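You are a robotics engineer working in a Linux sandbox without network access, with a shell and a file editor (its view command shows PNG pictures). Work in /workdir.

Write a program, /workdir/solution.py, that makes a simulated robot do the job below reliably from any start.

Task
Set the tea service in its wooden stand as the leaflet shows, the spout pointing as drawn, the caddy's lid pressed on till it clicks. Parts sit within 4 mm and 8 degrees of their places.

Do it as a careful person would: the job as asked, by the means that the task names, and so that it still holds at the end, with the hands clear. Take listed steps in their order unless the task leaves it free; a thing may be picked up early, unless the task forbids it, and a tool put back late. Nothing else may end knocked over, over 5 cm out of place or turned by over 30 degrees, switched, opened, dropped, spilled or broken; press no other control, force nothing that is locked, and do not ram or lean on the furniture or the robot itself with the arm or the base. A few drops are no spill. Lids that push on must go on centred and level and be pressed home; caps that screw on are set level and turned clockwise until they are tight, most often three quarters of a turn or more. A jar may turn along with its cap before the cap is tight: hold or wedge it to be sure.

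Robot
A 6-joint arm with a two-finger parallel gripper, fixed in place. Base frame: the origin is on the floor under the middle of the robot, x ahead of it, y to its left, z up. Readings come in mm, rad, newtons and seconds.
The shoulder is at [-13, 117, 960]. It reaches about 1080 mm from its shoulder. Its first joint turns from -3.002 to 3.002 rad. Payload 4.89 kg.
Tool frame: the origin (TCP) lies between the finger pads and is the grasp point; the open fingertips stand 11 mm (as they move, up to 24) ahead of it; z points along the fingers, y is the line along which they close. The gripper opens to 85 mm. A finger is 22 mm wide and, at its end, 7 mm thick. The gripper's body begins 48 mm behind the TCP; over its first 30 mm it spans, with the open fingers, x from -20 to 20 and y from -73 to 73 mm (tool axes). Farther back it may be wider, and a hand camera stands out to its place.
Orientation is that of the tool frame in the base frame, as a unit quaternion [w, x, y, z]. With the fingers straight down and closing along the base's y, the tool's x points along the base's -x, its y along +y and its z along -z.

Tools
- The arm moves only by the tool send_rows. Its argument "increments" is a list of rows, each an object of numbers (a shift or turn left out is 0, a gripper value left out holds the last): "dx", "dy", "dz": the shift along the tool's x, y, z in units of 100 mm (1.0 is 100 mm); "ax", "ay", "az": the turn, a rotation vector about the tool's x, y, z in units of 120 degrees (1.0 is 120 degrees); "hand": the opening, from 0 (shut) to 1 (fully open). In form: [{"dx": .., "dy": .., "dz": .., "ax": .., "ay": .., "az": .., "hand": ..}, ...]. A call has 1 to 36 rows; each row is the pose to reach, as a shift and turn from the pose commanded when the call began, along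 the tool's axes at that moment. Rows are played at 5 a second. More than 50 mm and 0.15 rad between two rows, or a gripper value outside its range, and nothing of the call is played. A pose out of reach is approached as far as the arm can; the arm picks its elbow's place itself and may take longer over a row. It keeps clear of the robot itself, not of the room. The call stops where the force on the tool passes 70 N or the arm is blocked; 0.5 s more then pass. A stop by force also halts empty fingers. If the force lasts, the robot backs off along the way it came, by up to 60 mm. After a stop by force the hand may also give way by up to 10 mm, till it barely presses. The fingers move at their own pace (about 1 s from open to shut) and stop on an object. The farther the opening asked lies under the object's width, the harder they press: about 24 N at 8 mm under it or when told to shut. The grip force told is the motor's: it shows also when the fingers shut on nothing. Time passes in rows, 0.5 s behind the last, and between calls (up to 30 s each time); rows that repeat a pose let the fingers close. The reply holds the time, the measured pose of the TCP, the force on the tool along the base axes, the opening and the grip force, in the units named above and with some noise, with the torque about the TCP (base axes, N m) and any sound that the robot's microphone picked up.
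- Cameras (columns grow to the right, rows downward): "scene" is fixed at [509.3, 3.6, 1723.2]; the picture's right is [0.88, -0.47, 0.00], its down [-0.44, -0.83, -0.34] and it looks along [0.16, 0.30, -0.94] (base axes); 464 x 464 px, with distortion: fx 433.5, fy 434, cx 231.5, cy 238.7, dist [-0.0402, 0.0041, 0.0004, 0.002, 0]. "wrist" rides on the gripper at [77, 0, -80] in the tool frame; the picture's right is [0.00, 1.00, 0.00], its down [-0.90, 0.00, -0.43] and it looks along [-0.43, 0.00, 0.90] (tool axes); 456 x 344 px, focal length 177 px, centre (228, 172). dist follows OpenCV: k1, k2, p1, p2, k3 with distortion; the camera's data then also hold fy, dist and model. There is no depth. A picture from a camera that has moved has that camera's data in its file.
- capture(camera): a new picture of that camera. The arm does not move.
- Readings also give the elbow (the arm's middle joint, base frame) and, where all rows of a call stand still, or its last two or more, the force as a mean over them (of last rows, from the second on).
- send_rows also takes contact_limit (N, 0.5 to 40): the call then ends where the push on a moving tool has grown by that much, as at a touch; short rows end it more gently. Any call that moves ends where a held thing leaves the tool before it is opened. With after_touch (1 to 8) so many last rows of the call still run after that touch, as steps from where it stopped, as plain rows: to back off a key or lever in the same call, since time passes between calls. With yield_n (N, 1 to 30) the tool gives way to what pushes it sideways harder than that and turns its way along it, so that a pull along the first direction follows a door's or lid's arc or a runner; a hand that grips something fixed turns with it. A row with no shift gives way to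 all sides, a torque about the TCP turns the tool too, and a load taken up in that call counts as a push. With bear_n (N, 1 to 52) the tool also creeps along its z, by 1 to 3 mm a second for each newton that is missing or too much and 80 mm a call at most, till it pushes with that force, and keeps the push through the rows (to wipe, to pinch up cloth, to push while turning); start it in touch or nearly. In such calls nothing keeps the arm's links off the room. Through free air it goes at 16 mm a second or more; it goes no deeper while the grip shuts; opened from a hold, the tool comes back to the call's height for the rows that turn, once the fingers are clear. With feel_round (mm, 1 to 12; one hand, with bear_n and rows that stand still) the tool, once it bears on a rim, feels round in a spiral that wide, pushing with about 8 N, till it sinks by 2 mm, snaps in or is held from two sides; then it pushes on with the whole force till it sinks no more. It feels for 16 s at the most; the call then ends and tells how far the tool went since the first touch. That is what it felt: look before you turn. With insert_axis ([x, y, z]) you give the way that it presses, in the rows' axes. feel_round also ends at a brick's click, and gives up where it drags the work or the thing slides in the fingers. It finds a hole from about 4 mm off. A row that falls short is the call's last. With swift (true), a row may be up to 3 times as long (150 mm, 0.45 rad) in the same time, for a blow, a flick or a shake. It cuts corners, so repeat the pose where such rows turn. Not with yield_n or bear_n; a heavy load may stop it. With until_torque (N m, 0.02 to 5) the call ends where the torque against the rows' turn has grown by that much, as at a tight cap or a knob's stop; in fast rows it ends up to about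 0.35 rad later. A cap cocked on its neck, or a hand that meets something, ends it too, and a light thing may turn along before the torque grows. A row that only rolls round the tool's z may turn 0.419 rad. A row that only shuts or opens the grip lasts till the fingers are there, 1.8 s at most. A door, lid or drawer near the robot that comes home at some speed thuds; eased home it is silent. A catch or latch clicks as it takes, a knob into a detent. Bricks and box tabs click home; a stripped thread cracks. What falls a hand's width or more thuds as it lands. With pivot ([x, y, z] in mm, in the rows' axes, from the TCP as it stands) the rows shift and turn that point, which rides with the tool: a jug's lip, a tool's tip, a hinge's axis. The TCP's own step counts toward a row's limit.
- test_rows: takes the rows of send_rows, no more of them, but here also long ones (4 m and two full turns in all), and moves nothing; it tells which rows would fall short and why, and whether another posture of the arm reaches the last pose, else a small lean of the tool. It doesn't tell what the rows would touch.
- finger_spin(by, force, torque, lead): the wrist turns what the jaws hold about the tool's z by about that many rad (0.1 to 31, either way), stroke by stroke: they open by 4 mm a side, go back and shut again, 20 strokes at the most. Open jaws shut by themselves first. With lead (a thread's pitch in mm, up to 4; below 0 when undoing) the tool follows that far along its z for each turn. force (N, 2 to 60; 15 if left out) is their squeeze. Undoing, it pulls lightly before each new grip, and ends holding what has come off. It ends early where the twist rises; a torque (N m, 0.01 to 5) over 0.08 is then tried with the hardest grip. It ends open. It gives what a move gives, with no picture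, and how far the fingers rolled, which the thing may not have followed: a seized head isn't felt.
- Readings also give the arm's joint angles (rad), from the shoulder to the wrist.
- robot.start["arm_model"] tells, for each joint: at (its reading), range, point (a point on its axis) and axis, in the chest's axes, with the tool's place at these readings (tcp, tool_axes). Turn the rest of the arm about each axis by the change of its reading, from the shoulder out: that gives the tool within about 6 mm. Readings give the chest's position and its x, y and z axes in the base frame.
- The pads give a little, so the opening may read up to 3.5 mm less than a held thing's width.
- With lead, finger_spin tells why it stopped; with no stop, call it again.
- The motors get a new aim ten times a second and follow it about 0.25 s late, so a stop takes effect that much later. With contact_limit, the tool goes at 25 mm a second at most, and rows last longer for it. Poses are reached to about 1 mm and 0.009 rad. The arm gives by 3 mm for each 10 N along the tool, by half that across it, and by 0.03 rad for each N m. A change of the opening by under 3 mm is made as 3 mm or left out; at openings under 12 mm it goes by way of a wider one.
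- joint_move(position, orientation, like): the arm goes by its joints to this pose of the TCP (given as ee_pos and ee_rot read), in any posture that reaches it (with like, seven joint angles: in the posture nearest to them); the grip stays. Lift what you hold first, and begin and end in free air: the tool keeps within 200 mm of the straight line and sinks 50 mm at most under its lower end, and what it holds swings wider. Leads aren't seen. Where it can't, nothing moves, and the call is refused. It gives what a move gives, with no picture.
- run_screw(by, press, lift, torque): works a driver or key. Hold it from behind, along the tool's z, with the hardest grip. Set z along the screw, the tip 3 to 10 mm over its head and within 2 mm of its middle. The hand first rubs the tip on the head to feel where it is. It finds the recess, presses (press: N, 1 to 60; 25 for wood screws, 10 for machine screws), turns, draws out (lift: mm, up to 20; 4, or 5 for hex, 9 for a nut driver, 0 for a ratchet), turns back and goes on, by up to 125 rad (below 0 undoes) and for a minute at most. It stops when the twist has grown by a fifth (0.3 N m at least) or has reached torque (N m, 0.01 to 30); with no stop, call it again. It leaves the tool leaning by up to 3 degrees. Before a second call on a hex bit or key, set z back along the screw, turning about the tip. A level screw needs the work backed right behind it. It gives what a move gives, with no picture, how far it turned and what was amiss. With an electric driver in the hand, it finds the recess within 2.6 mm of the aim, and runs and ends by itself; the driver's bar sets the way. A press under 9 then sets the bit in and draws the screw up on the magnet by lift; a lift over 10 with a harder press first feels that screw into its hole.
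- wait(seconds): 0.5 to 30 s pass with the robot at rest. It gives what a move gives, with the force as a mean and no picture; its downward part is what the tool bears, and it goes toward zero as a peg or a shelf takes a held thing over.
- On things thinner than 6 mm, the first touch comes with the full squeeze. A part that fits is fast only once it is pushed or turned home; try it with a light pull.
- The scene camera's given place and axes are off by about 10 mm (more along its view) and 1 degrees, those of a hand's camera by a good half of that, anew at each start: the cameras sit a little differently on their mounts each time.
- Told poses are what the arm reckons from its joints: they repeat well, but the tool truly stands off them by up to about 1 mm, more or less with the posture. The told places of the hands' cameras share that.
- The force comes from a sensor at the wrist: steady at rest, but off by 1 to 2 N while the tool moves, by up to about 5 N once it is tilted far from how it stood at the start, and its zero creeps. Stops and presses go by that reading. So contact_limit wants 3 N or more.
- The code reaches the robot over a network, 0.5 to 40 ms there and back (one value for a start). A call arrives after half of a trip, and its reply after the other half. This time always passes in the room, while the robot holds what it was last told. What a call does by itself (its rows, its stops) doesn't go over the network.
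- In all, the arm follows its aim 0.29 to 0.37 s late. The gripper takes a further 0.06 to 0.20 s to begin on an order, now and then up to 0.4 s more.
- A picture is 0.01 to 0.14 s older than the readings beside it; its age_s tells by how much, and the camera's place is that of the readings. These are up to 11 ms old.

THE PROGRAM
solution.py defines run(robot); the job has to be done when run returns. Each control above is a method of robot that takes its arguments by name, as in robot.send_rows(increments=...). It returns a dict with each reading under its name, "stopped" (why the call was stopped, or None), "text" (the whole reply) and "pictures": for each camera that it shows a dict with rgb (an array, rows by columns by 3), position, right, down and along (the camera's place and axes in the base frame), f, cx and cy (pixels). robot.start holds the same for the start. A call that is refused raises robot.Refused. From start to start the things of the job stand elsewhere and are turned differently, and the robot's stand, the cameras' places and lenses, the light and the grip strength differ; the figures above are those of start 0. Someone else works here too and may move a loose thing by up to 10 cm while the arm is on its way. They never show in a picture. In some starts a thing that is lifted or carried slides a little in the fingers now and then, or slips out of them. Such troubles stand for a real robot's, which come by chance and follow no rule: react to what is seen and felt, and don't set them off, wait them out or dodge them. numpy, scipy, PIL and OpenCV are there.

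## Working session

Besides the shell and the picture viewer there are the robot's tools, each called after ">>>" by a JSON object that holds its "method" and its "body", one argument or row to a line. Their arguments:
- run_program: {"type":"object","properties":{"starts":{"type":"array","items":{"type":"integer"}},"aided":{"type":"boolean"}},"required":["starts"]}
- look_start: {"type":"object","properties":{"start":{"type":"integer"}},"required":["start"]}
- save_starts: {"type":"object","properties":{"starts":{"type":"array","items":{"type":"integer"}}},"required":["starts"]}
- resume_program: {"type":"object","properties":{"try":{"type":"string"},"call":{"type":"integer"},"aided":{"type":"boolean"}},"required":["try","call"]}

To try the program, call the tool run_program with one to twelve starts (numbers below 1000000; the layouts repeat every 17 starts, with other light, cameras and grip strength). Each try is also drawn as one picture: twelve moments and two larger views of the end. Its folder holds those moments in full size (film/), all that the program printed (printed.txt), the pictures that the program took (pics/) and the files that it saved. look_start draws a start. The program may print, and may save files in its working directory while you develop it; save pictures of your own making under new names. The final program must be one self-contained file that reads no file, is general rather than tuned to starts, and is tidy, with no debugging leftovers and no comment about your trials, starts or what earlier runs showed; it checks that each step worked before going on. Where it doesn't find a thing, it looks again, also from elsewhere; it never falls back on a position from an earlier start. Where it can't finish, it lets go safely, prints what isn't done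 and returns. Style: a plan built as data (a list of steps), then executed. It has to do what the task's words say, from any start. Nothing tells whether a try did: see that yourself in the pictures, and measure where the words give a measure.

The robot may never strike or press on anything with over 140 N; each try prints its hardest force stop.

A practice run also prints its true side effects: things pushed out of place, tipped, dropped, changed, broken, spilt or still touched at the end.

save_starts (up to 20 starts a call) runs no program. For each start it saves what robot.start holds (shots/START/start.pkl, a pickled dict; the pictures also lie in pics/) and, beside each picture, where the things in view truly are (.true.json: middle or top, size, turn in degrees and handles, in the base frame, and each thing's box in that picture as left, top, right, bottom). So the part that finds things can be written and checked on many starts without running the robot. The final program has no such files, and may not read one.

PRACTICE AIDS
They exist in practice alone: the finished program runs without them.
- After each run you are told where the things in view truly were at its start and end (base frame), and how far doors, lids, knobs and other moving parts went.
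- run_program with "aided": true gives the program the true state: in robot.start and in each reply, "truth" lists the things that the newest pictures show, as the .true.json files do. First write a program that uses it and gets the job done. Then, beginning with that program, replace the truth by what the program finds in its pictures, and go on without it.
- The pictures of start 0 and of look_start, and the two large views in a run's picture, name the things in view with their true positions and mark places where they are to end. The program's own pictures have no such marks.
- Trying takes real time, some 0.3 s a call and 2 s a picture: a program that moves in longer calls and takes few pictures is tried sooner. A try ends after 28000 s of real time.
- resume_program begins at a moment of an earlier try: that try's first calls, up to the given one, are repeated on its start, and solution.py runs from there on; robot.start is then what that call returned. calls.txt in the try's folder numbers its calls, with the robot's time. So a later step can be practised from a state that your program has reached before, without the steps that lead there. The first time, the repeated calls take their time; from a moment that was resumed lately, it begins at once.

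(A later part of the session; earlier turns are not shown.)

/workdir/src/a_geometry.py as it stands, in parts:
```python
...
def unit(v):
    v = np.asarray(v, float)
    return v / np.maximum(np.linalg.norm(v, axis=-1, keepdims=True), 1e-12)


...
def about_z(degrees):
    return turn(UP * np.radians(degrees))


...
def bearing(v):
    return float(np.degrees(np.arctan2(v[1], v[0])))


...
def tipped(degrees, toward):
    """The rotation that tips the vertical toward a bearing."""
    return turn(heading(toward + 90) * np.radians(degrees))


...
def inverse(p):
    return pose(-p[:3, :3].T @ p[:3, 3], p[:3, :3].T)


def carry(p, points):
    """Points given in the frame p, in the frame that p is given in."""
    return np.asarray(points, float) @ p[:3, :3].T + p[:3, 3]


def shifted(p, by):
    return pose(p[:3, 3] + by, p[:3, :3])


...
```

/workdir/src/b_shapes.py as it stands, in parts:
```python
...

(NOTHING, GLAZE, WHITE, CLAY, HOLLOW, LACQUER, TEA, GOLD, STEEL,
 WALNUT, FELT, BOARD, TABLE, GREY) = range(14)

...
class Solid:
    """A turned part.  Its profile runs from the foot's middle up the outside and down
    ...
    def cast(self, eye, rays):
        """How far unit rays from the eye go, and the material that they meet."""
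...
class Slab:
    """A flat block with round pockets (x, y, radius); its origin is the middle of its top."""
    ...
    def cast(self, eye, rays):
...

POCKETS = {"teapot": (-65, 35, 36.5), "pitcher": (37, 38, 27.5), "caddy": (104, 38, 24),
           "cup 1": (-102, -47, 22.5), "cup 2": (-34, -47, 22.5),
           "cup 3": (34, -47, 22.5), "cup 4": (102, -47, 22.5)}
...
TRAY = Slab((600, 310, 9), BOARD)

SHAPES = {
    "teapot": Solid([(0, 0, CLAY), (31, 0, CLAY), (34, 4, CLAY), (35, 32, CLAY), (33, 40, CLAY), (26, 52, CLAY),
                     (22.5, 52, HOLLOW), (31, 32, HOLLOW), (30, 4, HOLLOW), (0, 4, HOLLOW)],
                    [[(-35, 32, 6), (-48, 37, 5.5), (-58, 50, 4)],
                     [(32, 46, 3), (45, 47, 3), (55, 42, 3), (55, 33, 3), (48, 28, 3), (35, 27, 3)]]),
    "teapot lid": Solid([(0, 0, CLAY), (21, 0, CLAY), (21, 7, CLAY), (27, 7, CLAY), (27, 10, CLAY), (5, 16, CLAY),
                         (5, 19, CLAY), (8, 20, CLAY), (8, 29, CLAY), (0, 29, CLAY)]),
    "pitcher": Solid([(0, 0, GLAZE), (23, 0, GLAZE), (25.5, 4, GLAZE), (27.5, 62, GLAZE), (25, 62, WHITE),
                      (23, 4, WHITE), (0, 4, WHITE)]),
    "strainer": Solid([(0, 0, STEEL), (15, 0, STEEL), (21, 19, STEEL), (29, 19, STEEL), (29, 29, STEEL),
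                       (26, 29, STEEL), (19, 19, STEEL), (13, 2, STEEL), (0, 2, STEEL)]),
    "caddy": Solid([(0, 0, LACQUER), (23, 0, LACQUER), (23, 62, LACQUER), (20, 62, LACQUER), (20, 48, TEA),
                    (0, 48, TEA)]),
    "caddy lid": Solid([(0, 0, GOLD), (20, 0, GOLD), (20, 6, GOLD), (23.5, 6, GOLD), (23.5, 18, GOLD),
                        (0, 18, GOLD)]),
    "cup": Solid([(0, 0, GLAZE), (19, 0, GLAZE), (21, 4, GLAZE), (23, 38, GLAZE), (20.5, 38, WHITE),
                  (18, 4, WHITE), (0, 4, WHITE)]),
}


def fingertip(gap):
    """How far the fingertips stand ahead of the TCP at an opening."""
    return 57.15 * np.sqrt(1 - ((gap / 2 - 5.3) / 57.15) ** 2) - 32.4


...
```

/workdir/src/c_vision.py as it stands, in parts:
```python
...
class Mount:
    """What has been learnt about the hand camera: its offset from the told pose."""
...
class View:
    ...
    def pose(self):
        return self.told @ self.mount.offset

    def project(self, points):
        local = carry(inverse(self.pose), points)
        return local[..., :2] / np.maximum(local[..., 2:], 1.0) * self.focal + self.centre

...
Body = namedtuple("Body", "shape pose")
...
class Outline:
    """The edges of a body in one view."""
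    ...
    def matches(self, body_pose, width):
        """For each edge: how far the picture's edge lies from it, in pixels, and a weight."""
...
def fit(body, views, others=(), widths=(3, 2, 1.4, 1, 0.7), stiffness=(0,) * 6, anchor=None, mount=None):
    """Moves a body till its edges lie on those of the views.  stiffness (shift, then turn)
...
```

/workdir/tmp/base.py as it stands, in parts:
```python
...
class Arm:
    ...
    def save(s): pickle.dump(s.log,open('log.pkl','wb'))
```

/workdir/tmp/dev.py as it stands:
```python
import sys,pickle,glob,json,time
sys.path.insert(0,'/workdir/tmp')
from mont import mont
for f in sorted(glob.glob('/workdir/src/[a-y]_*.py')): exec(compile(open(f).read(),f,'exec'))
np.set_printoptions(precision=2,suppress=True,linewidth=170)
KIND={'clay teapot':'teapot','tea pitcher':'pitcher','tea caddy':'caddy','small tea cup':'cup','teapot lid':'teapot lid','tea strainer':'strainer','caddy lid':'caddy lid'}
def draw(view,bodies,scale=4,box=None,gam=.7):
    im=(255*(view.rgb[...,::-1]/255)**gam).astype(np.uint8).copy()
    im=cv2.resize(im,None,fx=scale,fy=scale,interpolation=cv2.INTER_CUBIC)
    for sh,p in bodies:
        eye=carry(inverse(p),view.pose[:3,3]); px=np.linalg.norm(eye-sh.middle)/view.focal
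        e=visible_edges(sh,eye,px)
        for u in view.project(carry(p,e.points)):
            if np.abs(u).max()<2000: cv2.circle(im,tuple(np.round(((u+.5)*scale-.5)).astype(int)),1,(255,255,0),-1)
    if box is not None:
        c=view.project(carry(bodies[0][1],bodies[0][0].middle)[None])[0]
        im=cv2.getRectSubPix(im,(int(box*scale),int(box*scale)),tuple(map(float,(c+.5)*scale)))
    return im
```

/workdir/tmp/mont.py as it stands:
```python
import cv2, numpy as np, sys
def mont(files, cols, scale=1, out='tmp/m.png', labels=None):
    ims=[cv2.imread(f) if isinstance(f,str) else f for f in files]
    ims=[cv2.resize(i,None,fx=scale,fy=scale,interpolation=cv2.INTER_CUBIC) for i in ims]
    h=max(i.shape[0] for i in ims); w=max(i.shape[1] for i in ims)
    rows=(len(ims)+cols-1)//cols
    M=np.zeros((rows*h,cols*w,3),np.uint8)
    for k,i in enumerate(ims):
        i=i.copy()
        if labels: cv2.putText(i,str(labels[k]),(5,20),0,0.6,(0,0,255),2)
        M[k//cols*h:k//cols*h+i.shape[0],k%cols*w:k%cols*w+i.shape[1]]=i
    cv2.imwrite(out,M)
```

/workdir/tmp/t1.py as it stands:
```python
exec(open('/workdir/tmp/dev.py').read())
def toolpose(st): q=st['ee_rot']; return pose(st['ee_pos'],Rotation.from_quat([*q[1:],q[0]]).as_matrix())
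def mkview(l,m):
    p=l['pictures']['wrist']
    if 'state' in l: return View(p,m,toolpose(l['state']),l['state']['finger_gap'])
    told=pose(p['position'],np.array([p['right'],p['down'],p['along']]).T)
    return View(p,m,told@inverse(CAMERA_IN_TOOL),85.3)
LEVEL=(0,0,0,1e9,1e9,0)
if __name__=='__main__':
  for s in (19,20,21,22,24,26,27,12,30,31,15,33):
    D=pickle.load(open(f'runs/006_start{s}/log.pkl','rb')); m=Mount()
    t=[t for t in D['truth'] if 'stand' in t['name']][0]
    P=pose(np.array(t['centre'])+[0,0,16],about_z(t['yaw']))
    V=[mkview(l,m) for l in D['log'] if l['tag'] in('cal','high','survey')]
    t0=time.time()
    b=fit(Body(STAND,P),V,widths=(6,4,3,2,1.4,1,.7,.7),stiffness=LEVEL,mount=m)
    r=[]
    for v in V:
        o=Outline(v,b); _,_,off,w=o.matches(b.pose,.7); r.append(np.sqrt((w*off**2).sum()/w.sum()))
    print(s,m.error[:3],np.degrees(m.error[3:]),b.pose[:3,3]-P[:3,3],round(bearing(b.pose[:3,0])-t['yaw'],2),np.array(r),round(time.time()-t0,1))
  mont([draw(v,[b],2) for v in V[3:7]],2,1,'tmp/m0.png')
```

View /workdir/tmp/m0.png

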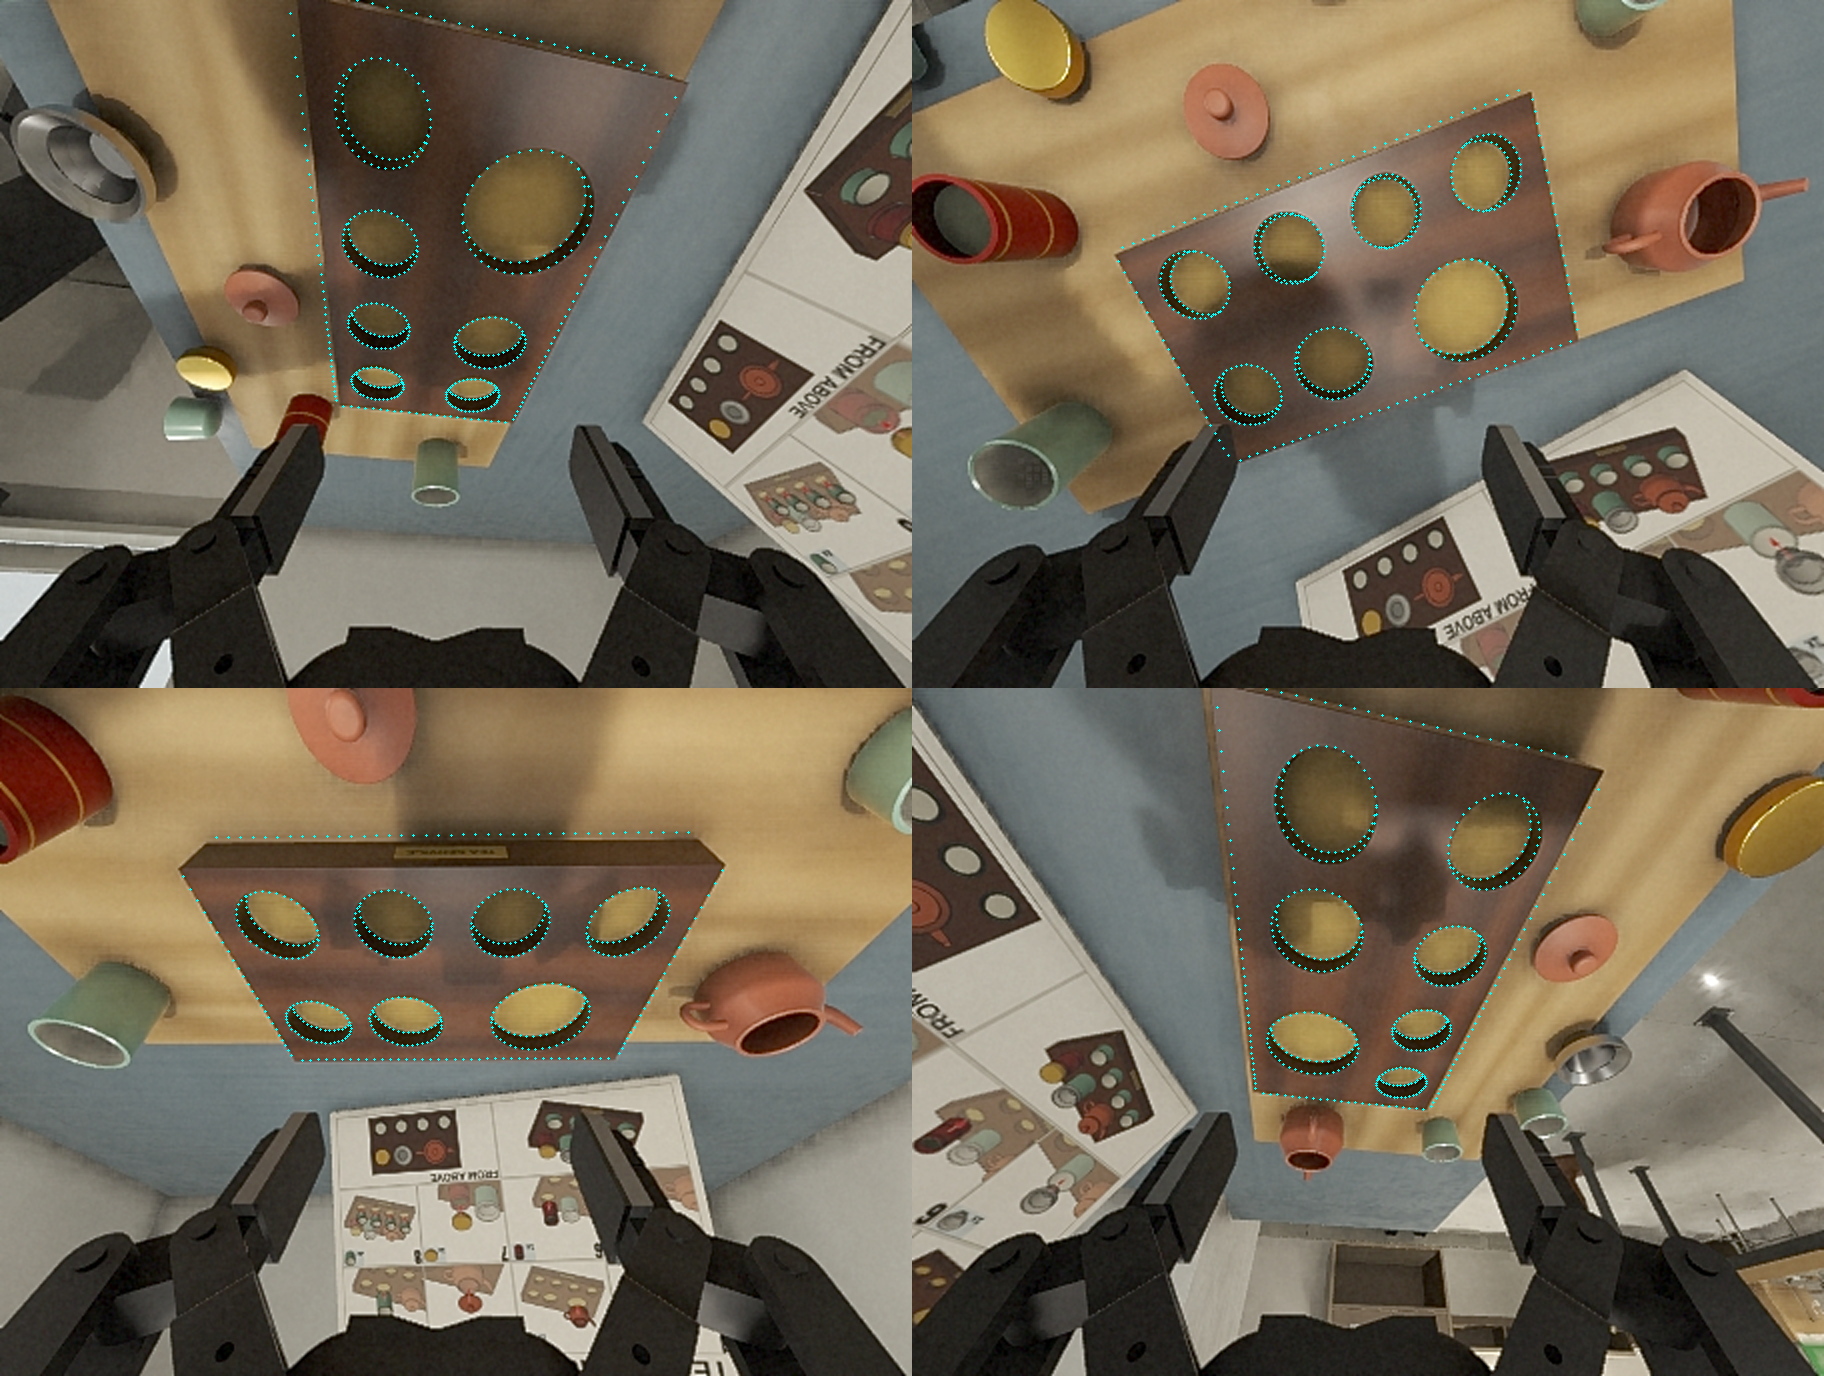

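```bash
cd /workdir; export OMP_NUM_THREADS=1 OPENBLAS_NUM_THREADS=1; cat > tmp/t2.py <<'E'
exec(open('/workdir/tmp/t1.py').read().split("if __name__")[0])
S=[]
STAND.pockets[:,1]-=2.5
for s in (19,20,21,22,24,26,27,12,30,31,15,33):
    D=pickle.load(open(f'runs/006_start{s}/log.pkl','rb')); m=Mount()
    t=[t for t in D['truth'] if 'stand' in t['name']][0]
    P=pose(np.array(t['centre'])+[0,0,16],about_z(t['yaw']))
    V=[mkview(l,m) for l in D['log'] if l['tag'] in('cal','high','survey')]
    b=fit(Body(STAND,P),V,widths=(6,4,3,2,1.4,1,.7,.7),stiffness=LEVEL,mount=m)
    V=[mkview(l,m) for l in D['log'] if l['tag'] in('cal','high','survey')]
    S.append([s,m,V,b,P,t])
for it in range(7):
    A=[];y=[];W=[]
    for e in S:
        s,m,V,b,P,t=e
        b=e[3]=fit(b,V,widths=(1.4,.8),stiffness=LEVEL,mount=m)
        for v in V:
            o=Outline(v,b); pts,nrm,off,w=o.matches(b.pose,1.0)
            loc=carry(inverse(v.pose),pts)
            sl=np.column_stack([nrm,-(nrm*loc[:,:2]).sum(1)/loc[:,2]])*v.focal/loc[:,2:]
            g=sl@v.pose[:3,:3].T@b.pose[:3,:3]; X=o.edges.points
            J=np.zeros((len(X),26)); isp=np.zeros(len(X),bool)
            for k,(x,yy,r) in enumerate(STAND.pockets):
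                d=X[:,:2]-[x,yy]; i=np.abs(np.linalg.norm(d,axis=1)-r)<.01; isp|=i
                J[i,3*k:3*k+2]=g[i,:2]; J[i,3*k+2]=(g[i,:2]*d[i]).sum(1)/r
                J[i&(X[:,2]<-1),21]=-g[i&(X[:,2]<-1),2]
            J[:,22]=~isp*(np.abs(X[:,0])>139.9)*np.sign(X[:,0])*g[:,0]
            J[:,23]=~isp*(np.abs(X[:,1])>84.9)*np.sign(X[:,1])*g[:,1]
            J[:,24]=(nrm*loc[:,:2]).sum(1)/loc[:,2]
            rr=(loc[:,:2]**2).sum(1)/loc[:,2]**2
            J[:,25]=J[:,24]*rr
            A.append(J);y.append(off);W.append(w)
    A=np.vstack(A);y=np.concatenate(y);W=np.concatenate(W)
    x=np.linalg.solve(A.T@(A*W[:,None]),A.T@(y*W))
    STAND.pockets+=1.3*x[:21].reshape(7,3); STAND.depth+=1.3*x[21]
    print(np.sqrt((W*y*y).sum()/W.sum()),x[21:])
print(STAND.pockets,STAND.depth)
for s,m,V,b,P,t in S: print(s,m.error[:3],np.degrees(m.error[3:]),b.pose[:3,3]-P[:3,3],round(bearing(b.pose[:3,0])-t['yaw'],2))
E
python3 tmp/t2.py
```

```text
0.4097950737917503 [ 0.77 -0.16 -0.14 -0.01  0.03]
0.29401053580348 [ 0.01 -0.16 -0.14  0.05 -0.01]
0.28861770975651196 [ 0.   -0.16 -0.13  0.06 -0.01]
0.2854739886688569 [ 0.   -0.17 -0.13  0.06 -0.01]
0.28357178721487686 [ 0.   -0.16 -0.13  0.06 -0.01]
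0.2824553870906667 [-0.   -0.16 -0.13  0.06 -0.01]
0.2821891599401243 [ 0.   -0.16 -0.13  0.06 -0.01]
[[ -65.91   32.95   37.04]
 [  36.01   35.89   27.85]
 [ 103.15   35.89   24.05]
 [-101.98  -50.05   22.45]
 [ -33.88  -50.11   22.48]
 [  34.    -50.08   22.48]
 [ 102.08  -50.14   22.47]] 15.025724263449373
19 [-0.94  0.46 -8.85] [-0.16  0.45 -0.73] [ 0.03  0.07 -0.52] 0.23
20 [-3.82 -4.85  3.01] [-0.67 -0.22 -0.11] [-0.18 -0.16 -0.98] 0.02
21 [-1.65  3.95  1.76] [-0.04  0.9   0.27] [ 1.03 -1.15 -0.22] 0.22
22 [ 1.74  0.71 10.87] [-0.3   0.   -0.37] [ 0.67  1.5  -1.35] 0.26
24 [3.56 3.33 8.  ] [-0.25  0.08 -0.03] [-0.12  0.95 -0.51] 0.42
26 [-4.03 -3.99 -1.6 ] [ 0.09  0.13 -0.94] [ 0.12 -0.26 -0.36] -0.21
27 [-8.24  3.42  5.37] [-0.19 -0.53 -0.77] [ 0.44 -0.49 -0.65] -0.07
12 [ 2.08 -1.29 11.72] [ 0.04 -0.04  0.49] [-0.31  0.12 -1.2 ] 0.02
30 [-0.4   9.41 10.69] [-0.2  -0.09  0.46] [-0.84 -0.7  -0.35] 0.1
31 [8.58 0.04 2.73] [-0.44 -0.27  0.94] [ 0.29  0.41 -0.83] -0.02
15 [-3.15 -4.4  -4.71] [ 0.04 -0.21 -0.47] [ 1.01 -0.57 -0.54] 0.03
33 [ 4.04 -3.1  -6.21] [ 0.6  -0.38 -0.05] [-1.19  1.02 -1.63] 0.05
```

```bash
cd /workdir; export OMP_NUM_THREADS=1 OPENBLAS_NUM_THREADS=1; python3 - <<'E'
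import re
s=open('src/b_shapes.py').read()
a=s.index('POCKETS = {'); b=s.index('TRAY =')
s=s[:a]+'''POCKETS = {"teapot": (-66, 33, 37), "pitcher": (36, 36, 27.9), "caddy": (103.1, 36, 24),
           "cup 1": (-102, -50, 22.5), "cup 2": (-34, -50, 22.5),
           "cup 3": (34, -50, 22.5), "cup 4": (102, -50, 22.5)}
STAND = Slab((280, 170, 32), WALNUT, list(POCKETS.values()), depth=15)
'''+s[b:]
open('src/b_shapes.py','w').write(s)
E
cat > tmp/t3.py <<'E'
exec(open('/workdir/tmp/t1.py').read().split("if __name__")[0])
L=pickle.load(open('runs/005_start6/log.pkl','rb'))[:26]; L4=pickle.load(open('runs/004_start6/log.pkl','rb'))[:32]
m=Mount(); V=[mkview(l,m) for l in L[:7]+L4[1:11]]
b=fit(Body(STAND,pose([757,324,776],about_z(-86))),V,widths=(6,4,3,2,1.4,1,.7,.7),stiffness=LEVEL,mount=m)
print(m.error,b.pose[:3,3])
z0=b.pose[2,3]-32
I={'teapot lid':('lid',629,226,0),'strainer':('strainer',548,349,0),'caddy lid':('clid',633,150,0),'cup':('cup',568,433,0),'pitcher':('pitcher',733,115,0),'caddy':('caddy',851,135,0),'teapot':('pot',835.3,561,-84)}
def side(view,P,half=35,top=65):
    # rectify onto the vertical plane through the axis, facing the camera
    d=unit((P[:3,3]-view.pose[:3,3])*[1,1,0]); e=np.cross(d,UP)
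    if half>50: e=P[:3,0]
    k=900/(2*half+1) if half>50 else 7
    a,z=np.meshgrid(np.arange(-half,half,1/k),np.arange(top,-8,-1/k))
    uv=view.project(P[:3,3]+a[...,None]*e+z[...,None]*UP).astype(np.float32)
    im=cv2.remap((255*(view.rgb[...,::-1]/255)**.6).astype(np.uint8),uv,None,cv2.INTER_CUBIC)
    for v in range(-70,71,10): cv2.line(im,(int((v+half)*k),0),(int((v+half)*k),900),(255,255,255) if v==0 else (0,200,0),1)
    for v in range(0,71,10): cv2.line(im,(0,int((top-v)*k)),(1200,int((top-v)*k)),(0,200,0),1)
    return im
out=[];B={}
for k,(tag,x,y,yaw) in I.items():
    V=[mkview(l,m) for l in L+L4 if l['tag']==tag]
    bb=fit(Body(SHAPES[k],pose([x,y,z0],about_z(yaw))),V,widths=(4,3,2,1.4,1),stiffness=(0,0,1e6,1e9,1e9,0))
    print(k,bb.pose[:3,3],bearing(bb.pose[:3,0])); B[k]=bb
for k,i in [('teapot lid',9),('strainer',12),('caddy lid',14),('cup',17),('pitcher',19),('caddy',21)]:
    out.append(side(mkview(L[i],m),B[k].pose))
mont(out,3,1,'tmp/m0.png')
mont([side(mkview(L[i],m),B['teapot'].pose,75) for i in (24,23)],2,1,'tmp/m1.png')
E
python3 tmp/t3.py
```

```text
[ 3.89 -2.31 -0.98 -0.01  0.01  0.  ] [757.03 323.88 775.65]
teapot lid [630.17 226.28 743.65] -1.9479642998129396
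strainer [548.55 349.31 743.65] 2.488119249286327
caddy lid [633.76 150.48 743.65] -142.81586893803188
cup [569.22 432.57 743.65] 172.55619935190117
pitcher [733.23 114.78 743.65] -7.031628354555275
caddy [851.96 134.69 743.65] 126.55686374204053
teapot [834.08 565.06 743.65] -84.81779356851827
```

View /workdir/tmp/m0.png

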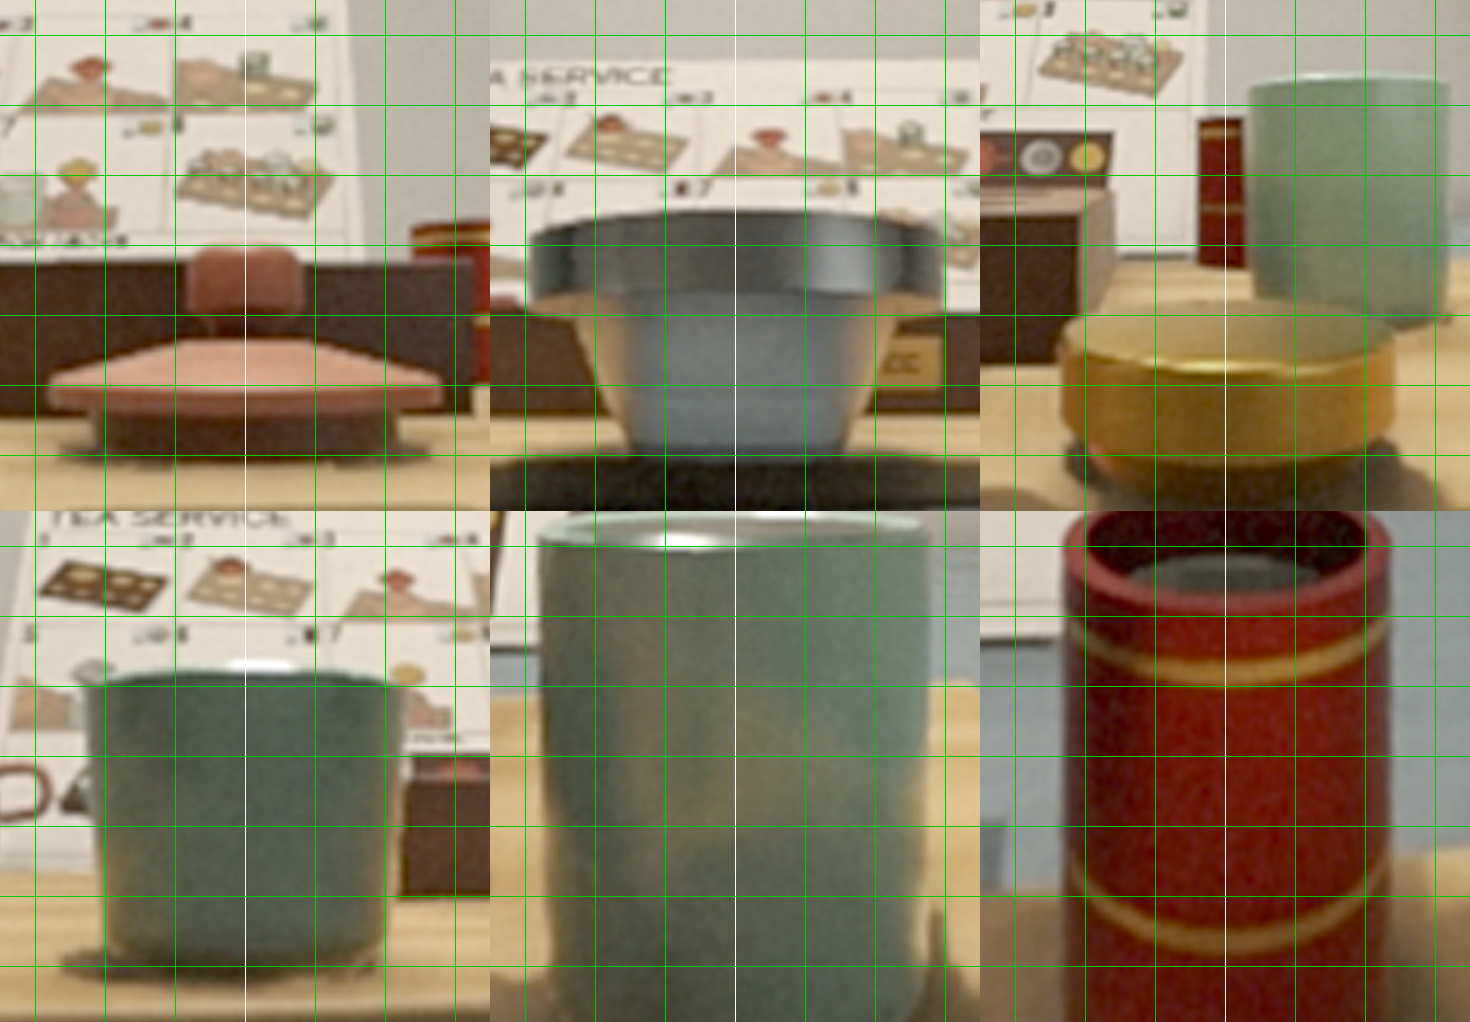

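View /workdir/tmp/m1.png

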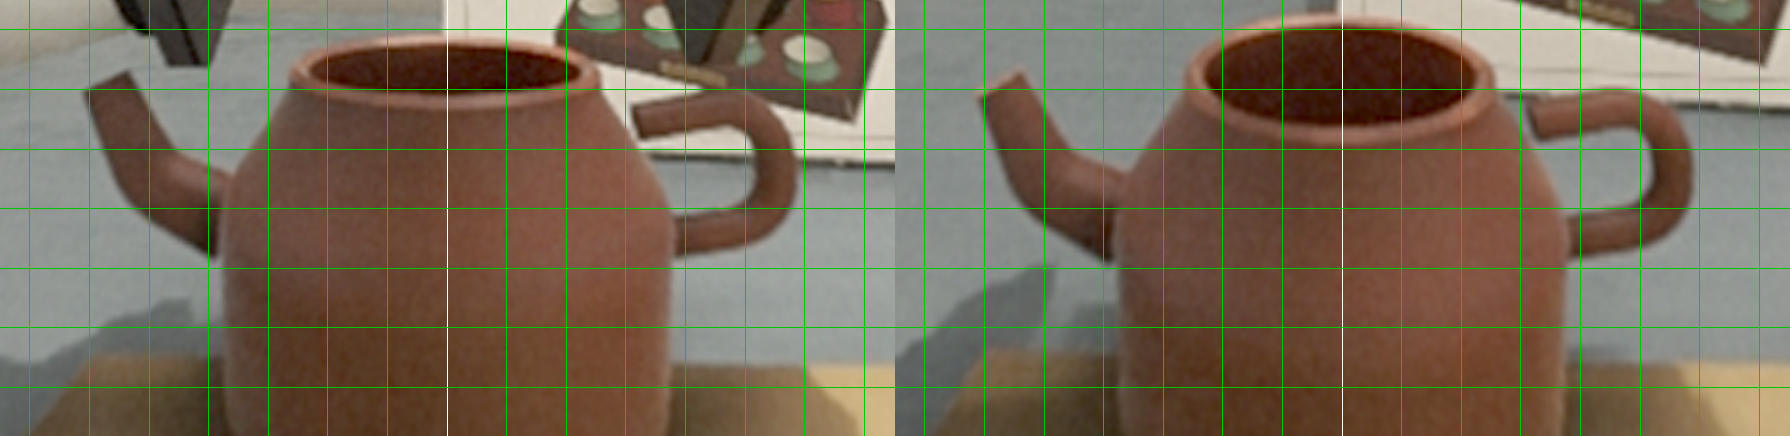

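```bash
cd /workdir; export OMP_NUM_THREADS=1 OPENBLAS_NUM_THREADS=1; python3 - <<'E'
s=open('src/b_shapes.py').read()
a=s.index('SHAPES = {'); b=s.index('def fingertip')
s=s[:a]+'''SHAPES = {
    "teapot": Solid([(0, 0, CLAY), (31, 0, CLAY), (34.5, 4, CLAY), (35, 29, CLAY), (32, 38, CLAY), (25, 52, CLAY),
                     (22, 52, HOLLOW), (32, 29, HOLLOW), (31, 4, HOLLOW), (0, 4, HOLLOW)],
                    [[(-35, 28, 6.8), (-44, 32, 6), (-50.5, 37.5, 5.3), (-56, 49, 4)],
                     [(33, 44.5, 3.2), (47, 47, 3.2), (52.5, 44.5, 3.2), (55, 37, 3.2), (53, 29.5, 3.2),
                      (48, 26, 3.2), (35, 24.5, 3.2)]]),
    "teapot lid": Solid([(0, 0, CLAY), (21.3, 0, CLAY), (21.3, 7, CLAY), (27, 7, CLAY), (27, 10, CLAY), (9, 16, CLAY),
                         (4.5, 16.5, CLAY), (4.5, 20, CLAY), (8, 20.5, CLAY), (8, 28, CLAY), (0, 29, CLAY)]),
    "pitcher": Solid([(0, 0, GLAZE), (23, 0, GLAZE), (25.5, 4, GLAZE), (27.3, 62, GLAZE), (24.8, 62, WHITE),
                      (23, 4, WHITE), (0, 4, WHITE)]),
    "strainer": Solid([(0, 0, STEEL), (15, 0, STEEL), (22.5, 20, STEEL), (29, 20, STEEL), (29, 29, SHEEN),
                       (26, 29, STEEL), (19, 20, STEEL), (13, 2, MESH), (0, 2, MESH)]),
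    "caddy": Solid([(0, 0, LACQUER), (23, 0, LACQUER), (23, 62, LACQUER), (20, 62, HOLLOW), (20, 48, TEA),
                    (0, 48, TEA)]),
    "caddy lid": Solid([(0, 0, GOLD), (19.5, 0, GOLD), (19.5, 6, GOLD), (23.5, 6, GOLD), (23.5, 17.5, GILT),
                        (0, 18, GILT)]),
    "cup": Solid([(0, 0, GLAZE), (17.5, 0, GLAZE), (20, 4, GLAZE), (22.7, 38, GLAZE), (20.3, 38, WHITE),
                  (17.5, 4, WHITE), (0, 4, WHITE)]),
}


'''+s[b:]
s=s.replace('''(NOTHING, GLAZE, WHITE, CLAY, HOLLOW, LACQUER, TEA, GOLD, STEEL,
 WALNUT, FELT, BOARD, TABLE, GREY) = range(14)''','''(NOTHING, GLAZE, WHITE, CLAY, HOLLOW, LACQUER, TEA, GOLD, GILT, STEEL, SHEEN, MESH,
 WALNUT, FELT, BOARD, TABLE, GREY) = range(17)''')
open('src/b_shapes.py','w').write(s)
E
cat > tmp/data.py <<'E'
exec(open('/workdir/tmp/t1.py').read().split("if __name__")[0])
STARTS=(19,20,21,22,24,26,27,12,30,31,15,33)
def load(s):
    D=pickle.load(open(f'/workdir/runs/006_start{s}/log.pkl','rb')); m=Mount()
    t=[t for t in D['truth'] if 'stand' in t['name']][0]
    P=pose(np.array(t['centre'])+[0,0,16],about_z(t['yaw']))
    V=[mkview(l,m) for l in D['log'] if l['tag'] in('cal','high','survey')]
    b=fit(Body(STAND,P),V,widths=(6,4,3,2,1.4,1,.7,.7),stiffness=LEVEL,mount=m)
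    V=[mkview(l,m) for l in D['log']]
    things=[t for t in sorted(D['truth'],key=lambda t:-t['centre'][1]) if t['name'] in KIND]
    out=[]
    for i,t in enumerate(things):
        now=[u for u in D['log'][10+2*i]['truth'] if u['name']==t['name']]
        now2=[u for u in D['log'][11+2*i]['truth'] if u['name']==t['name']]
        moved=not(any(u['centre']==t['centre'] for u in now) and any(u['centre']==t['centre'] for u in now2))
        out.append(dict(kind=KIND[t['name']],t=t,views=V[10+2*i:12+2*i],moved=moved))
    return dict(s=s,mount=m,stand=b,V=V,things=out,D=D)
def truepose(kind,t,toward=0):
    R=tipped(t['tilt'],toward)@about_z(t['yaw'])
    return pose(np.array(t['centre'])-R@SHAPES[kind].middle,R)
E
cat > tmp/t4.py <<'E'
exec(open('/workdir/tmp/data.py').read())
items={k:[] for k in SHAPES}
for s in STARTS:
    d=load(s)
    for th in d['things']:
        if th['t']['tilt']==0 and not th['moved']:
            P=truepose(th['kind'],th['t']); P[2,3]=d['stand'].pose[2,3]-32
            items[th['kind']].append([P,th['views'],1])
exec(open('/workdir/tmp/t3.py').read().split('\n',1)[1].split('def side')[0])
for k,(tag,x,y,yaw) in I.items(): items[k].append([pose([x,565 if k=='teapot' else y,z0],about_z(yaw)),[mkview(l,m) for l in L+L4 if l['tag']==tag],6])
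for k,sh in SHAPES.items():
    prof=np.column_stack([sh.r,sh.z,np.append(sh.materials[:len(sh.r)-1],0)]); p0=prof.copy(); n=len(prof)
    for it in range(6):
        A=[];y=[];W=[]
        for e in items[k][-14:]:
            b=fit(Body(sh,e[0]),e[1],widths=(2,1) if it==0 else (1,),stiffness=(0,0,1e6,1e9,1e9,1e9*(k!='teapot'))); e[0]=b.pose
            for v in e[1]:
                o=Outline(v,b)
                if o.count<5: continue
                pts,nrm,off,w=o.matches(b.pose,1.0)
                loc=carry(inverse(v.pose),pts)
                sl=np.column_stack([nrm,-(nrm*loc[:,:2]).sum(1)/loc[:,2]])*v.focal/loc[:,2:]
                g=sl@v.pose[:3,:3].T@b.pose[:3,:3]; X=o.edges.points
                r=np.hypot(X[:,0],X[:,1]); gr=(g[:,:2]*X[:,:2]).sum(1)/r; Q=np.column_stack([r,X[:,2]])
                a=prof[:-1,:2]; dd=np.diff(prof[:,:2],axis=0)
                tt=np.clip(((Q[:,None]-a)*dd).sum(2)/(dd**2).sum(1),0,1); dist=np.linalg.norm(a+tt[...,None]*dd-Q[:,None],axis=2)
                j=dist.argmin(1); ii=np.arange(len(j)); t_=tt[ii,j]; ok=dist[ii,j]<.05
                J=np.zeros((len(j),n,2)); G=np.column_stack([gr,g[:,2]])
                J[ii,j]+=G*(1-t_)[:,None]; J[ii,j+1]+=G*t_[:,None]
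                A.append(J.reshape(len(j),-1));y.append(off);W.append(w*ok*e[2])
        A=np.vstack(A);y=np.concatenate(y);W=np.concatenate(W); H=A.T@(A*W[:,None])
        lam=15
        x=np.linalg.solve(H+lam*np.eye(2*n),A.T@(y*W)+lam*(p0-prof)[:,:2].ravel())
        prof[:,:2]+=x.reshape(n,2)
        tubes=[[(-35, 28, 6.8), (-44, 32, 6), (-50.5, 37.5, 5.3), (-56, 49, 4)],[(33, 44.5, 3.2), (47, 47, 3.2), (52.5, 44.5, 3.2), (55, 37, 3.2), (53, 29.5, 3.2),(48, 26, 3.2), (35, 24.5, 3.2)]] if k=='teapot' else ()
        sh=Solid(prof,tubes)
    print(k,round(np.sqrt((W*y*y).sum()/W.sum()),2),[(round(a,1),round(b,1)) for a,b in prof[:,:2].tolist()],np.diag(H)[::2].round().astype(int))
E
python3 tmp/t4.py
```

```text
[ 3.89 -2.31 -0.98 -0.01  0.01  0.  ] [757.03 323.88 775.65]
teapot 0.46 [(-0.0, 0.0), (30.6, 0.4), (35.1, 5.1), (36.1, 31.0), (34.5, 37.4), (23.8, 52.2), (22.4, 53.7), (32.0, 29.0), (31.0, 4.0), (0.0, 4.0)] [   0  114 2016 1070 1044  788 2833    4    0    0]
teapot lid 0.53 [(-0.0, 0.0), (21.1, 1.0), (21.1, 7.2), (26.2, 7.7), (26.6, 11.2), (9.2, 16.4), (4.8, 16.5), (4.0, 19.6), (8.2, 20.8), (7.2, 27.7), (-0.0, 29.0)] [   0  225   21 1079 1334   29   10   24  204  349    0]
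pitcher 0.52 [(0.0, 0.0), (22.9, 0.2), (26.0, 2.7), (27.3, 62.4), (24.2, 62.4), (23.0, 4.0), (0.0, 4.0)] [   0   63 1653 2183 2019    0    0]
strainer 0.58 [(-0.0, 0.0), (14.6, 0.4), (23.0, 19.8), (28.4, 20.1), (29.1, 29.2), (26.1, 30.0), (19.0, 19.8), (13.2, 2.8), (-0.0, 2.0)] [   0  279  120 1234 2499 2065  341  603    0]
caddy 0.43 [(0.0, 0.0), (22.2, -0.2), (22.7, 61.9), (19.3, 62.2), (21.2, 49.3), (0.0, 48.0)] [   0 1836 2374 2187  600    0]
caddy lid 0.48 [(0.0, 0.0), (19.0, 1.4), (19.6, 6.0), (22.6, 6.1), (22.9, 18.3), (-0.0, 18.0)] [   0  172    1 1029 2017    0]
cup 0.55 [(-0.0, 0.0), (17.3, 0.2), (19.8, 3.7), (22.7, 38.0), (20.6, 38.4), (17.5, 4.0), (0.0, 4.0)] [   0  178 1456 1995 1781    8    0]
```

```bash
cd /workdir; export OMP_NUM_THREADS=1 OPENBLAS_NUM_THREADS=1; python3 - <<'E'
s=open('src/b_shapes.py').read()
a=s.index('SHAPES = {'); b=s.index('def fingertip')
s=s[:a]+'''SHAPES = {
    "teapot": Solid([(0, 0, CLAY), (31, 0, CLAY), (34.8, 4.5, CLAY), (35.7, 30, CLAY), (33.8, 37.5, CLAY),
                     (24.8, 52.6, CLAY), (22, 53, HOLLOW), (32, 29, HOLLOW), (31, 4, HOLLOW), (0, 4, HOLLOW)],
                    [[(-35, 28, 6.8), (-44, 32, 6), (-50.5, 37.5, 5.3), (-56, 49, 4)],
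                     [(33, 44.5, 3.2), (47, 47, 3.2), (52.5, 44.5, 3.2), (55, 37, 3.2), (53, 29.5, 3.2),
                      (48, 26, 3.2), (35, 24.5, 3.2)]]),
    "teapot lid": Solid([(0, 0, CLAY), (21.2, 0, CLAY), (21.2, 7.3, CLAY), (26.6, 7.3, CLAY), (26.7, 10.8, CLAY),
                         (9, 16.4, CLAY), (4.5, 16.5, CLAY), (4.5, 20, CLAY), (8, 20.5, CLAY), (7.7, 28, CLAY),
                         (0, 29, CLAY)]),
    "pitcher": Solid([(0, 0, GLAZE), (23, 0, GLAZE), (25.9, 3.5, GLAZE), (27.3, 62.2, GLAZE), (24.4, 62.2, WHITE),
                      (23, 4, WHITE), (0, 4, WHITE)]),
    "strainer": Solid([(0, 0, STEEL), (14.8, 0, STEEL), (22.7, 20, STEEL), (28.7, 20, STEEL), (29, 29.3, SHEEN),
                       (26, 29.5, STEEL), (19, 20, STEEL), (13.2, 2.5, MESH), (0, 2.5, MESH)]),
    "caddy": Solid([(0, 0, LACQUER), (22.6, 0, LACQUER), (22.8, 62, LACQUER), (19.6, 62, HOLLOW), (20, 49.5, TEA),
                    (0, 49.5, TEA)]),
    "caddy lid": Solid([(0, 0, GOLD), (19.3, 0, GOLD), (19.5, 6, GOLD), (23, 6, GOLD), (23, 18, GILT),
                        (0, 18.2, GILT)]),
    "cup": Solid([(0, 0, GLAZE), (17.3, 0, GLAZE), (19.9, 3.8, GLAZE), (22.7, 38, GLAZE), (20.5, 38.2, WHITE),
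                  (17.5, 4, WHITE), (0, 4, WHITE)]),
}


'''+s[b:]
open('src/b_shapes.py','w').write(s)
E
cat > tmp/t5.py <<'E'
exec(open('/workdir/tmp/data.py').read())
NAMES='NOTHING GLAZE WHITE CLAY HOLLOW LACQUER TEA GOLD GILT STEEL SHEEN MESH WALNUT FELT BOARD TABLE GREY'.split()
def render(v,bodies):
    u,w=np.meshgrid(np.arange(456),np.arange(344))
    rays=unit(np.stack([(u-v.centre[0])/v.focal,(w-v.centre[1])/v.focal,np.ones(u.shape)],-1).reshape(-1,3))@v.pose[:3,:3].T
    eye=v.pose[:3,3]; best=np.full(len(rays),np.inf); lab=np.zeros(len(rays),int); idn=np.zeros(len(rays),int)
    for k,(sh,P) in enumerate(bodies):
        off=carry(P,sh.middle)-eye
        i=np.flatnonzero((off@off-(rays@off)**2<sh.span**2))
        if not len(i): continue
        d,mm=sh.cast(carry(inverse(P),eye),rays[i]@P[:3,:3]); j=d<best[i]
        best[i[j]]=d[j]; lab[i[j]]=mm[j]; idn[i[j]]=k
    return lab.reshape(344,456),idn.reshape(344,456)
if __name__=='__main__':
  R=[]
  for s in STARTS:
    d=load(s); z0=d['stand'].pose[2,3]-32
    bt=[t for l in d['D']['log'] for t in l['truth'] if 'board' in t['name']][0]
    BP=pose([*bt['centre'][:2],z0],about_z(bt['yaw']))
    bodies=[d['stand'],Body(TRAY,BP),Body(Slab((700,350,1),TABLE),shifted(BP,[0,0,-9]))]
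    if any(th['moved'] for th in d['things']): print(s,'moved',[th['kind'] for th in d['things'] if th['moved']])
    for th in d['things']:
        if th['t']['tilt']==0: bodies.append(fit(Body(SHAPES[th['kind']],truepose(th['kind'],th['t'])),th['views'],widths=(2,1),stiffness=(0,0,10,1e9,1e9,0)))
        else: bodies.append(Body(Solid([(0,-30,0),(45,-30,0),(45,40,0),(0,40,0)]),pose(th['t']['centre'])))
    for iv,v in enumerate(d['V']):
        if s in (27,30) and iv>3: break
        if iv%2: continue
        lab,idn=render(v,bodies); sm=cv2.GaussianBlur(v.rgb.astype(np.float32),(0,0),.7)
        for m_ in range(1,16):
            mask=cv2.erode(np.uint8((lab==m_)&(v.free>0)),np.ones((3,3) if m_<12 else (5,5)))>0
            px=sm[mask]; 
            if len(px): px=px[np.random.permutation(len(px))[:400]]; R.append(np.column_stack([px,np.tile([s,iv,m_],(len(px),1))]))
  R=np.vstack(R); np.save('tmp/colors.npy',R)
  l=np.log(R[:,:3]+4); F=np.column_stack([l[:,0]-l[:,1],l[:,2]-l[:,1],l.mean(1)])
  for s in STARTS:
    print(s,' '.join(NAMES[m_][:4]+str(np.median(F[(R[:,3]==s)&(R[:,5]==m_)],0)) for m_ in (BOARD,FELT,TABLE,GLAZE,CLAY)))
  s=19
  for iv in range(0,30,4): print(np.median(F[(R[:,3]==s)&(R[:,5]==BOARD)&(R[:,4]==iv)],0),end=' ')
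E
python3 tmp/t5.py
```

```text
30 moved ['pitcher']
19 BOAR[ 0.22 -0.54  4.74] FELT[ 0.22 -0.78  4.56] TABL[-0.11 -0.05  4.53] GLAZ[-0.07 -0.42  4.33] CLAY[ 0.61 -0.48  4.36]
20 BOAR[ 0.21 -0.5   4.77] FELT[ 0.2  -0.74  4.66] TABL[-0.11 -0.02  4.57] GLAZ[-0.06 -0.41  4.31] CLAY[ 0.52 -0.38  4.63]
21 BOAR[ 0.22 -0.46  4.72] FELT[ 0.21 -0.69  4.63] TABL[-0.11  0.02  4.5 ] GLAZ[-0.05 -0.36  4.29] CLAY[ 0.51 -0.36  4.7 ]
22 BOAR[ 0.17 -0.37  5.06] FELT[ 0.16 -0.59  4.97] TABL[-0.12  0.05  4.87] GLAZ[-0.06 -0.35  4.55] CLAY[ 0.55 -0.38  4.65]
24 BOAR[ 0.22 -0.46  4.72] FELT[ 0.22 -0.71  4.56] TABL[-0.1   0.01  4.52] GLAZ[-0.1  -0.32  4.19] CLAY[ 0.71 -0.47  3.94]
26 BOAR[ 0.24 -0.45  4.91] FELT[ 0.22 -0.7   4.85] TABL[-0.07  0.01  4.7 ] GLAZ[-0.02 -0.33  4.33] CLAY[ 0.66 -0.41  4.3 ]
27 BOAR[ 0.23 -0.53  4.61] FELT[ 0.2  -0.75  4.67] TABL[-0.11 -0.01  4.6 ] GLAZ[-0.1  -0.35  4.46] CLAY[ 0.61 -0.4   4.31]
12 BOAR[ 0.16 -0.39  4.69] FELT[ 0.15 -0.63  4.55] TABL[-0.17  0.08  4.42] GLAZ[-0.09 -0.35  4.06] CLAY[ 0.59 -0.35  4.08]
30 BOAR[ 0.19 -0.45  5.05] FELT[ 0.18 -0.67  4.99] TABL[-0.11  0.01  4.91] GLAZ[-0.04 -0.3   4.49] CLAY[ 0.44 -0.32  5.04]
31 BOAR[ 0.18 -0.42  4.93] FELT[ 0.17 -0.65  4.79] TABL[-0.14  0.04  4.7 ] GLAZ[-0.08 -0.36  4.41] CLAY[nan nan nan]
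15 BOAR[ 0.31 -0.52  4.4 ] FELT[ 0.31 -0.76  4.31] TABL[-0.06 -0.    4.23] GLAZ[-0.02 -0.35  3.95] CLAY[ 0.7  -0.41  3.97]
33 BOAR[ 0.25 -0.51  4.62] FELT[ 0.25 -0.74  4.42] TABL[-0.1  -0.    4.46] GLAZ[-0.11 -0.34  4.26] CLAY[ 0.63 -0.41  4.28]
[ 0.22 -0.53  4.79] [ 0.22 -0.53  4.78] [ 0.25 -0.55  4.56] [ 0.21 -0.53  4.88] [ 0.21 -0.52  4.83] [ 0.22 -0.55  4.68] [ 0.22 -0.53  4.77] [ 0.21 -0.53  4.78] 
numpy/_core/fromnumeric.py:3860: RuntimeWarning: Mean of empty slice.
  return _methods._mean(a, axis=axis, dtype=dtype,
numpy/_core/_methods.py:136: RuntimeWarning: invalid value encountered in divide
  ret = um.true_divide(
```

```bash
cd /workdir; export OMP_NUM_THREADS=1 OPENBLAS_NUM_THREADS=1; cat > tmp/t6.py <<'E'
exec(open('/workdir/tmp/dev.py').read())
NAMES='NOTHING GLAZE WHITE CLAY HOLLOW LACQUER TEA GOLD GILT STEEL SHEEN MESH WALNUT FELT BOARD TABLE GREY'.split()
R=np.load('tmp/colors.npy'); l=np.log(R[:,:3]+4); F=np.column_stack([l[:,0]-l[:,1],l[:,2]-l[:,1],l.mean(1)])
for s in set(R[:,3]):
    i=R[:,3]==s; F[i]-=np.median(F[i&(R[:,5]==BOARD)],0)-[.21,-.46,0]
out=[]
for m_ in range(1,16):
    f=F[R[:,5]==m_]
    H=np.histogram2d(f[:,1],f[:,0],bins=100,range=[[-1.6,.4],[-.5,1.5]])[0]
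    H2=np.histogram2d(f[:,2],f[:,1],bins=[50,100],range=[[-2.5,1],[-1.6,.4]])[0]
    im=cv2.applyColorMap(np.uint8(255*np.vstack([(H/H.max())**.4,(H2/H2.max())**.4])),cv2.COLORMAP_INFERNO); im=cv2.resize(im,None,fx=3,fy=3,interpolation=0)
    for k in range(1,4): cv2.line(im,(75*k,0),(75*k,300),(90,90,90)); cv2.line(im,(0,15+75*k),(300,15+75*k),(90,90,90))
    cv2.line(im,(0,300),(300,300),(255,255,255))
    out.append(im); print(NAMES[m_],len(f),np.median(f,0),np.percentile(f,[10,90],axis=0).T.ravel())
mont(out,5,1,'tmp/m0.png',NAMES[1:])
E
python3 tmp/t6.py
```

```text
GLAZE 53572 [-0.07 -0.35 -0.48] [-0.22  0.08 -0.48 -0.17 -0.86 -0.12]
WHITE 53141 [ 0.04 -0.16 -0.35] [-0.    0.06 -0.21 -0.11 -1.04  0.02]
CLAY 43509 [ 0.59 -0.39 -0.41] [ 0.44  0.73 -0.52 -0.27 -1.03  0.05]
HOLLOW 54139 [ 0.47 -0.82 -1.94] [ 0.37  0.9  -1.06 -0.3  -2.39 -1.61]
LACQUER 25769 [ 1.33 -0.71 -1.7 ] [ 0.75  1.85 -1.03 -0.34 -2.09 -1.03]
TEA 11593 [-0.01 -0.26 -1.19] [-0.05  0.08 -0.32 -0.2  -1.65 -0.87]
GOLD 8142 [ 0.52 -1.47 -0.84] [ 0.43  0.57 -1.78 -1.05 -1.14 -0.63]
GILT 27216 [ 0.27 -1.09 -0.42] [ 0.18  0.32 -1.17 -0.9  -0.85  0.14]
STEEL 30266 [ 0.02 -0.08 -0.66] [-0.03  0.27 -0.53 -0.02 -1.3  -0.1 ]
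SHEEN 3659 [ 0.02 -0.06  0.12] [-0.02  0.06 -0.12  0.   -0.28  0.73]
MESH 10239 [ 0.01 -0.05  0.11] [-0.02  0.03 -0.08 -0.02 -0.45  0.31]
WALNUT 60240 [ 0.42 -0.31 -0.66] [ 0.22  0.51 -0.65 -0.15 -1.6  -0.29]
FELT 47144 [ 0.2  -0.69 -0.12] [ 0.18  0.24 -0.73 -0.65 -0.56  0.05]
BOARD 61600 [ 0.21 -0.46 -0.  ] [ 0.18  0.27 -0.53 -0.39 -0.63  0.2 ]
TABLE 61293 [-0.11  0.02 -0.2 ] [-0.16 -0.07 -0.03  0.05 -0.93 -0.01]
```

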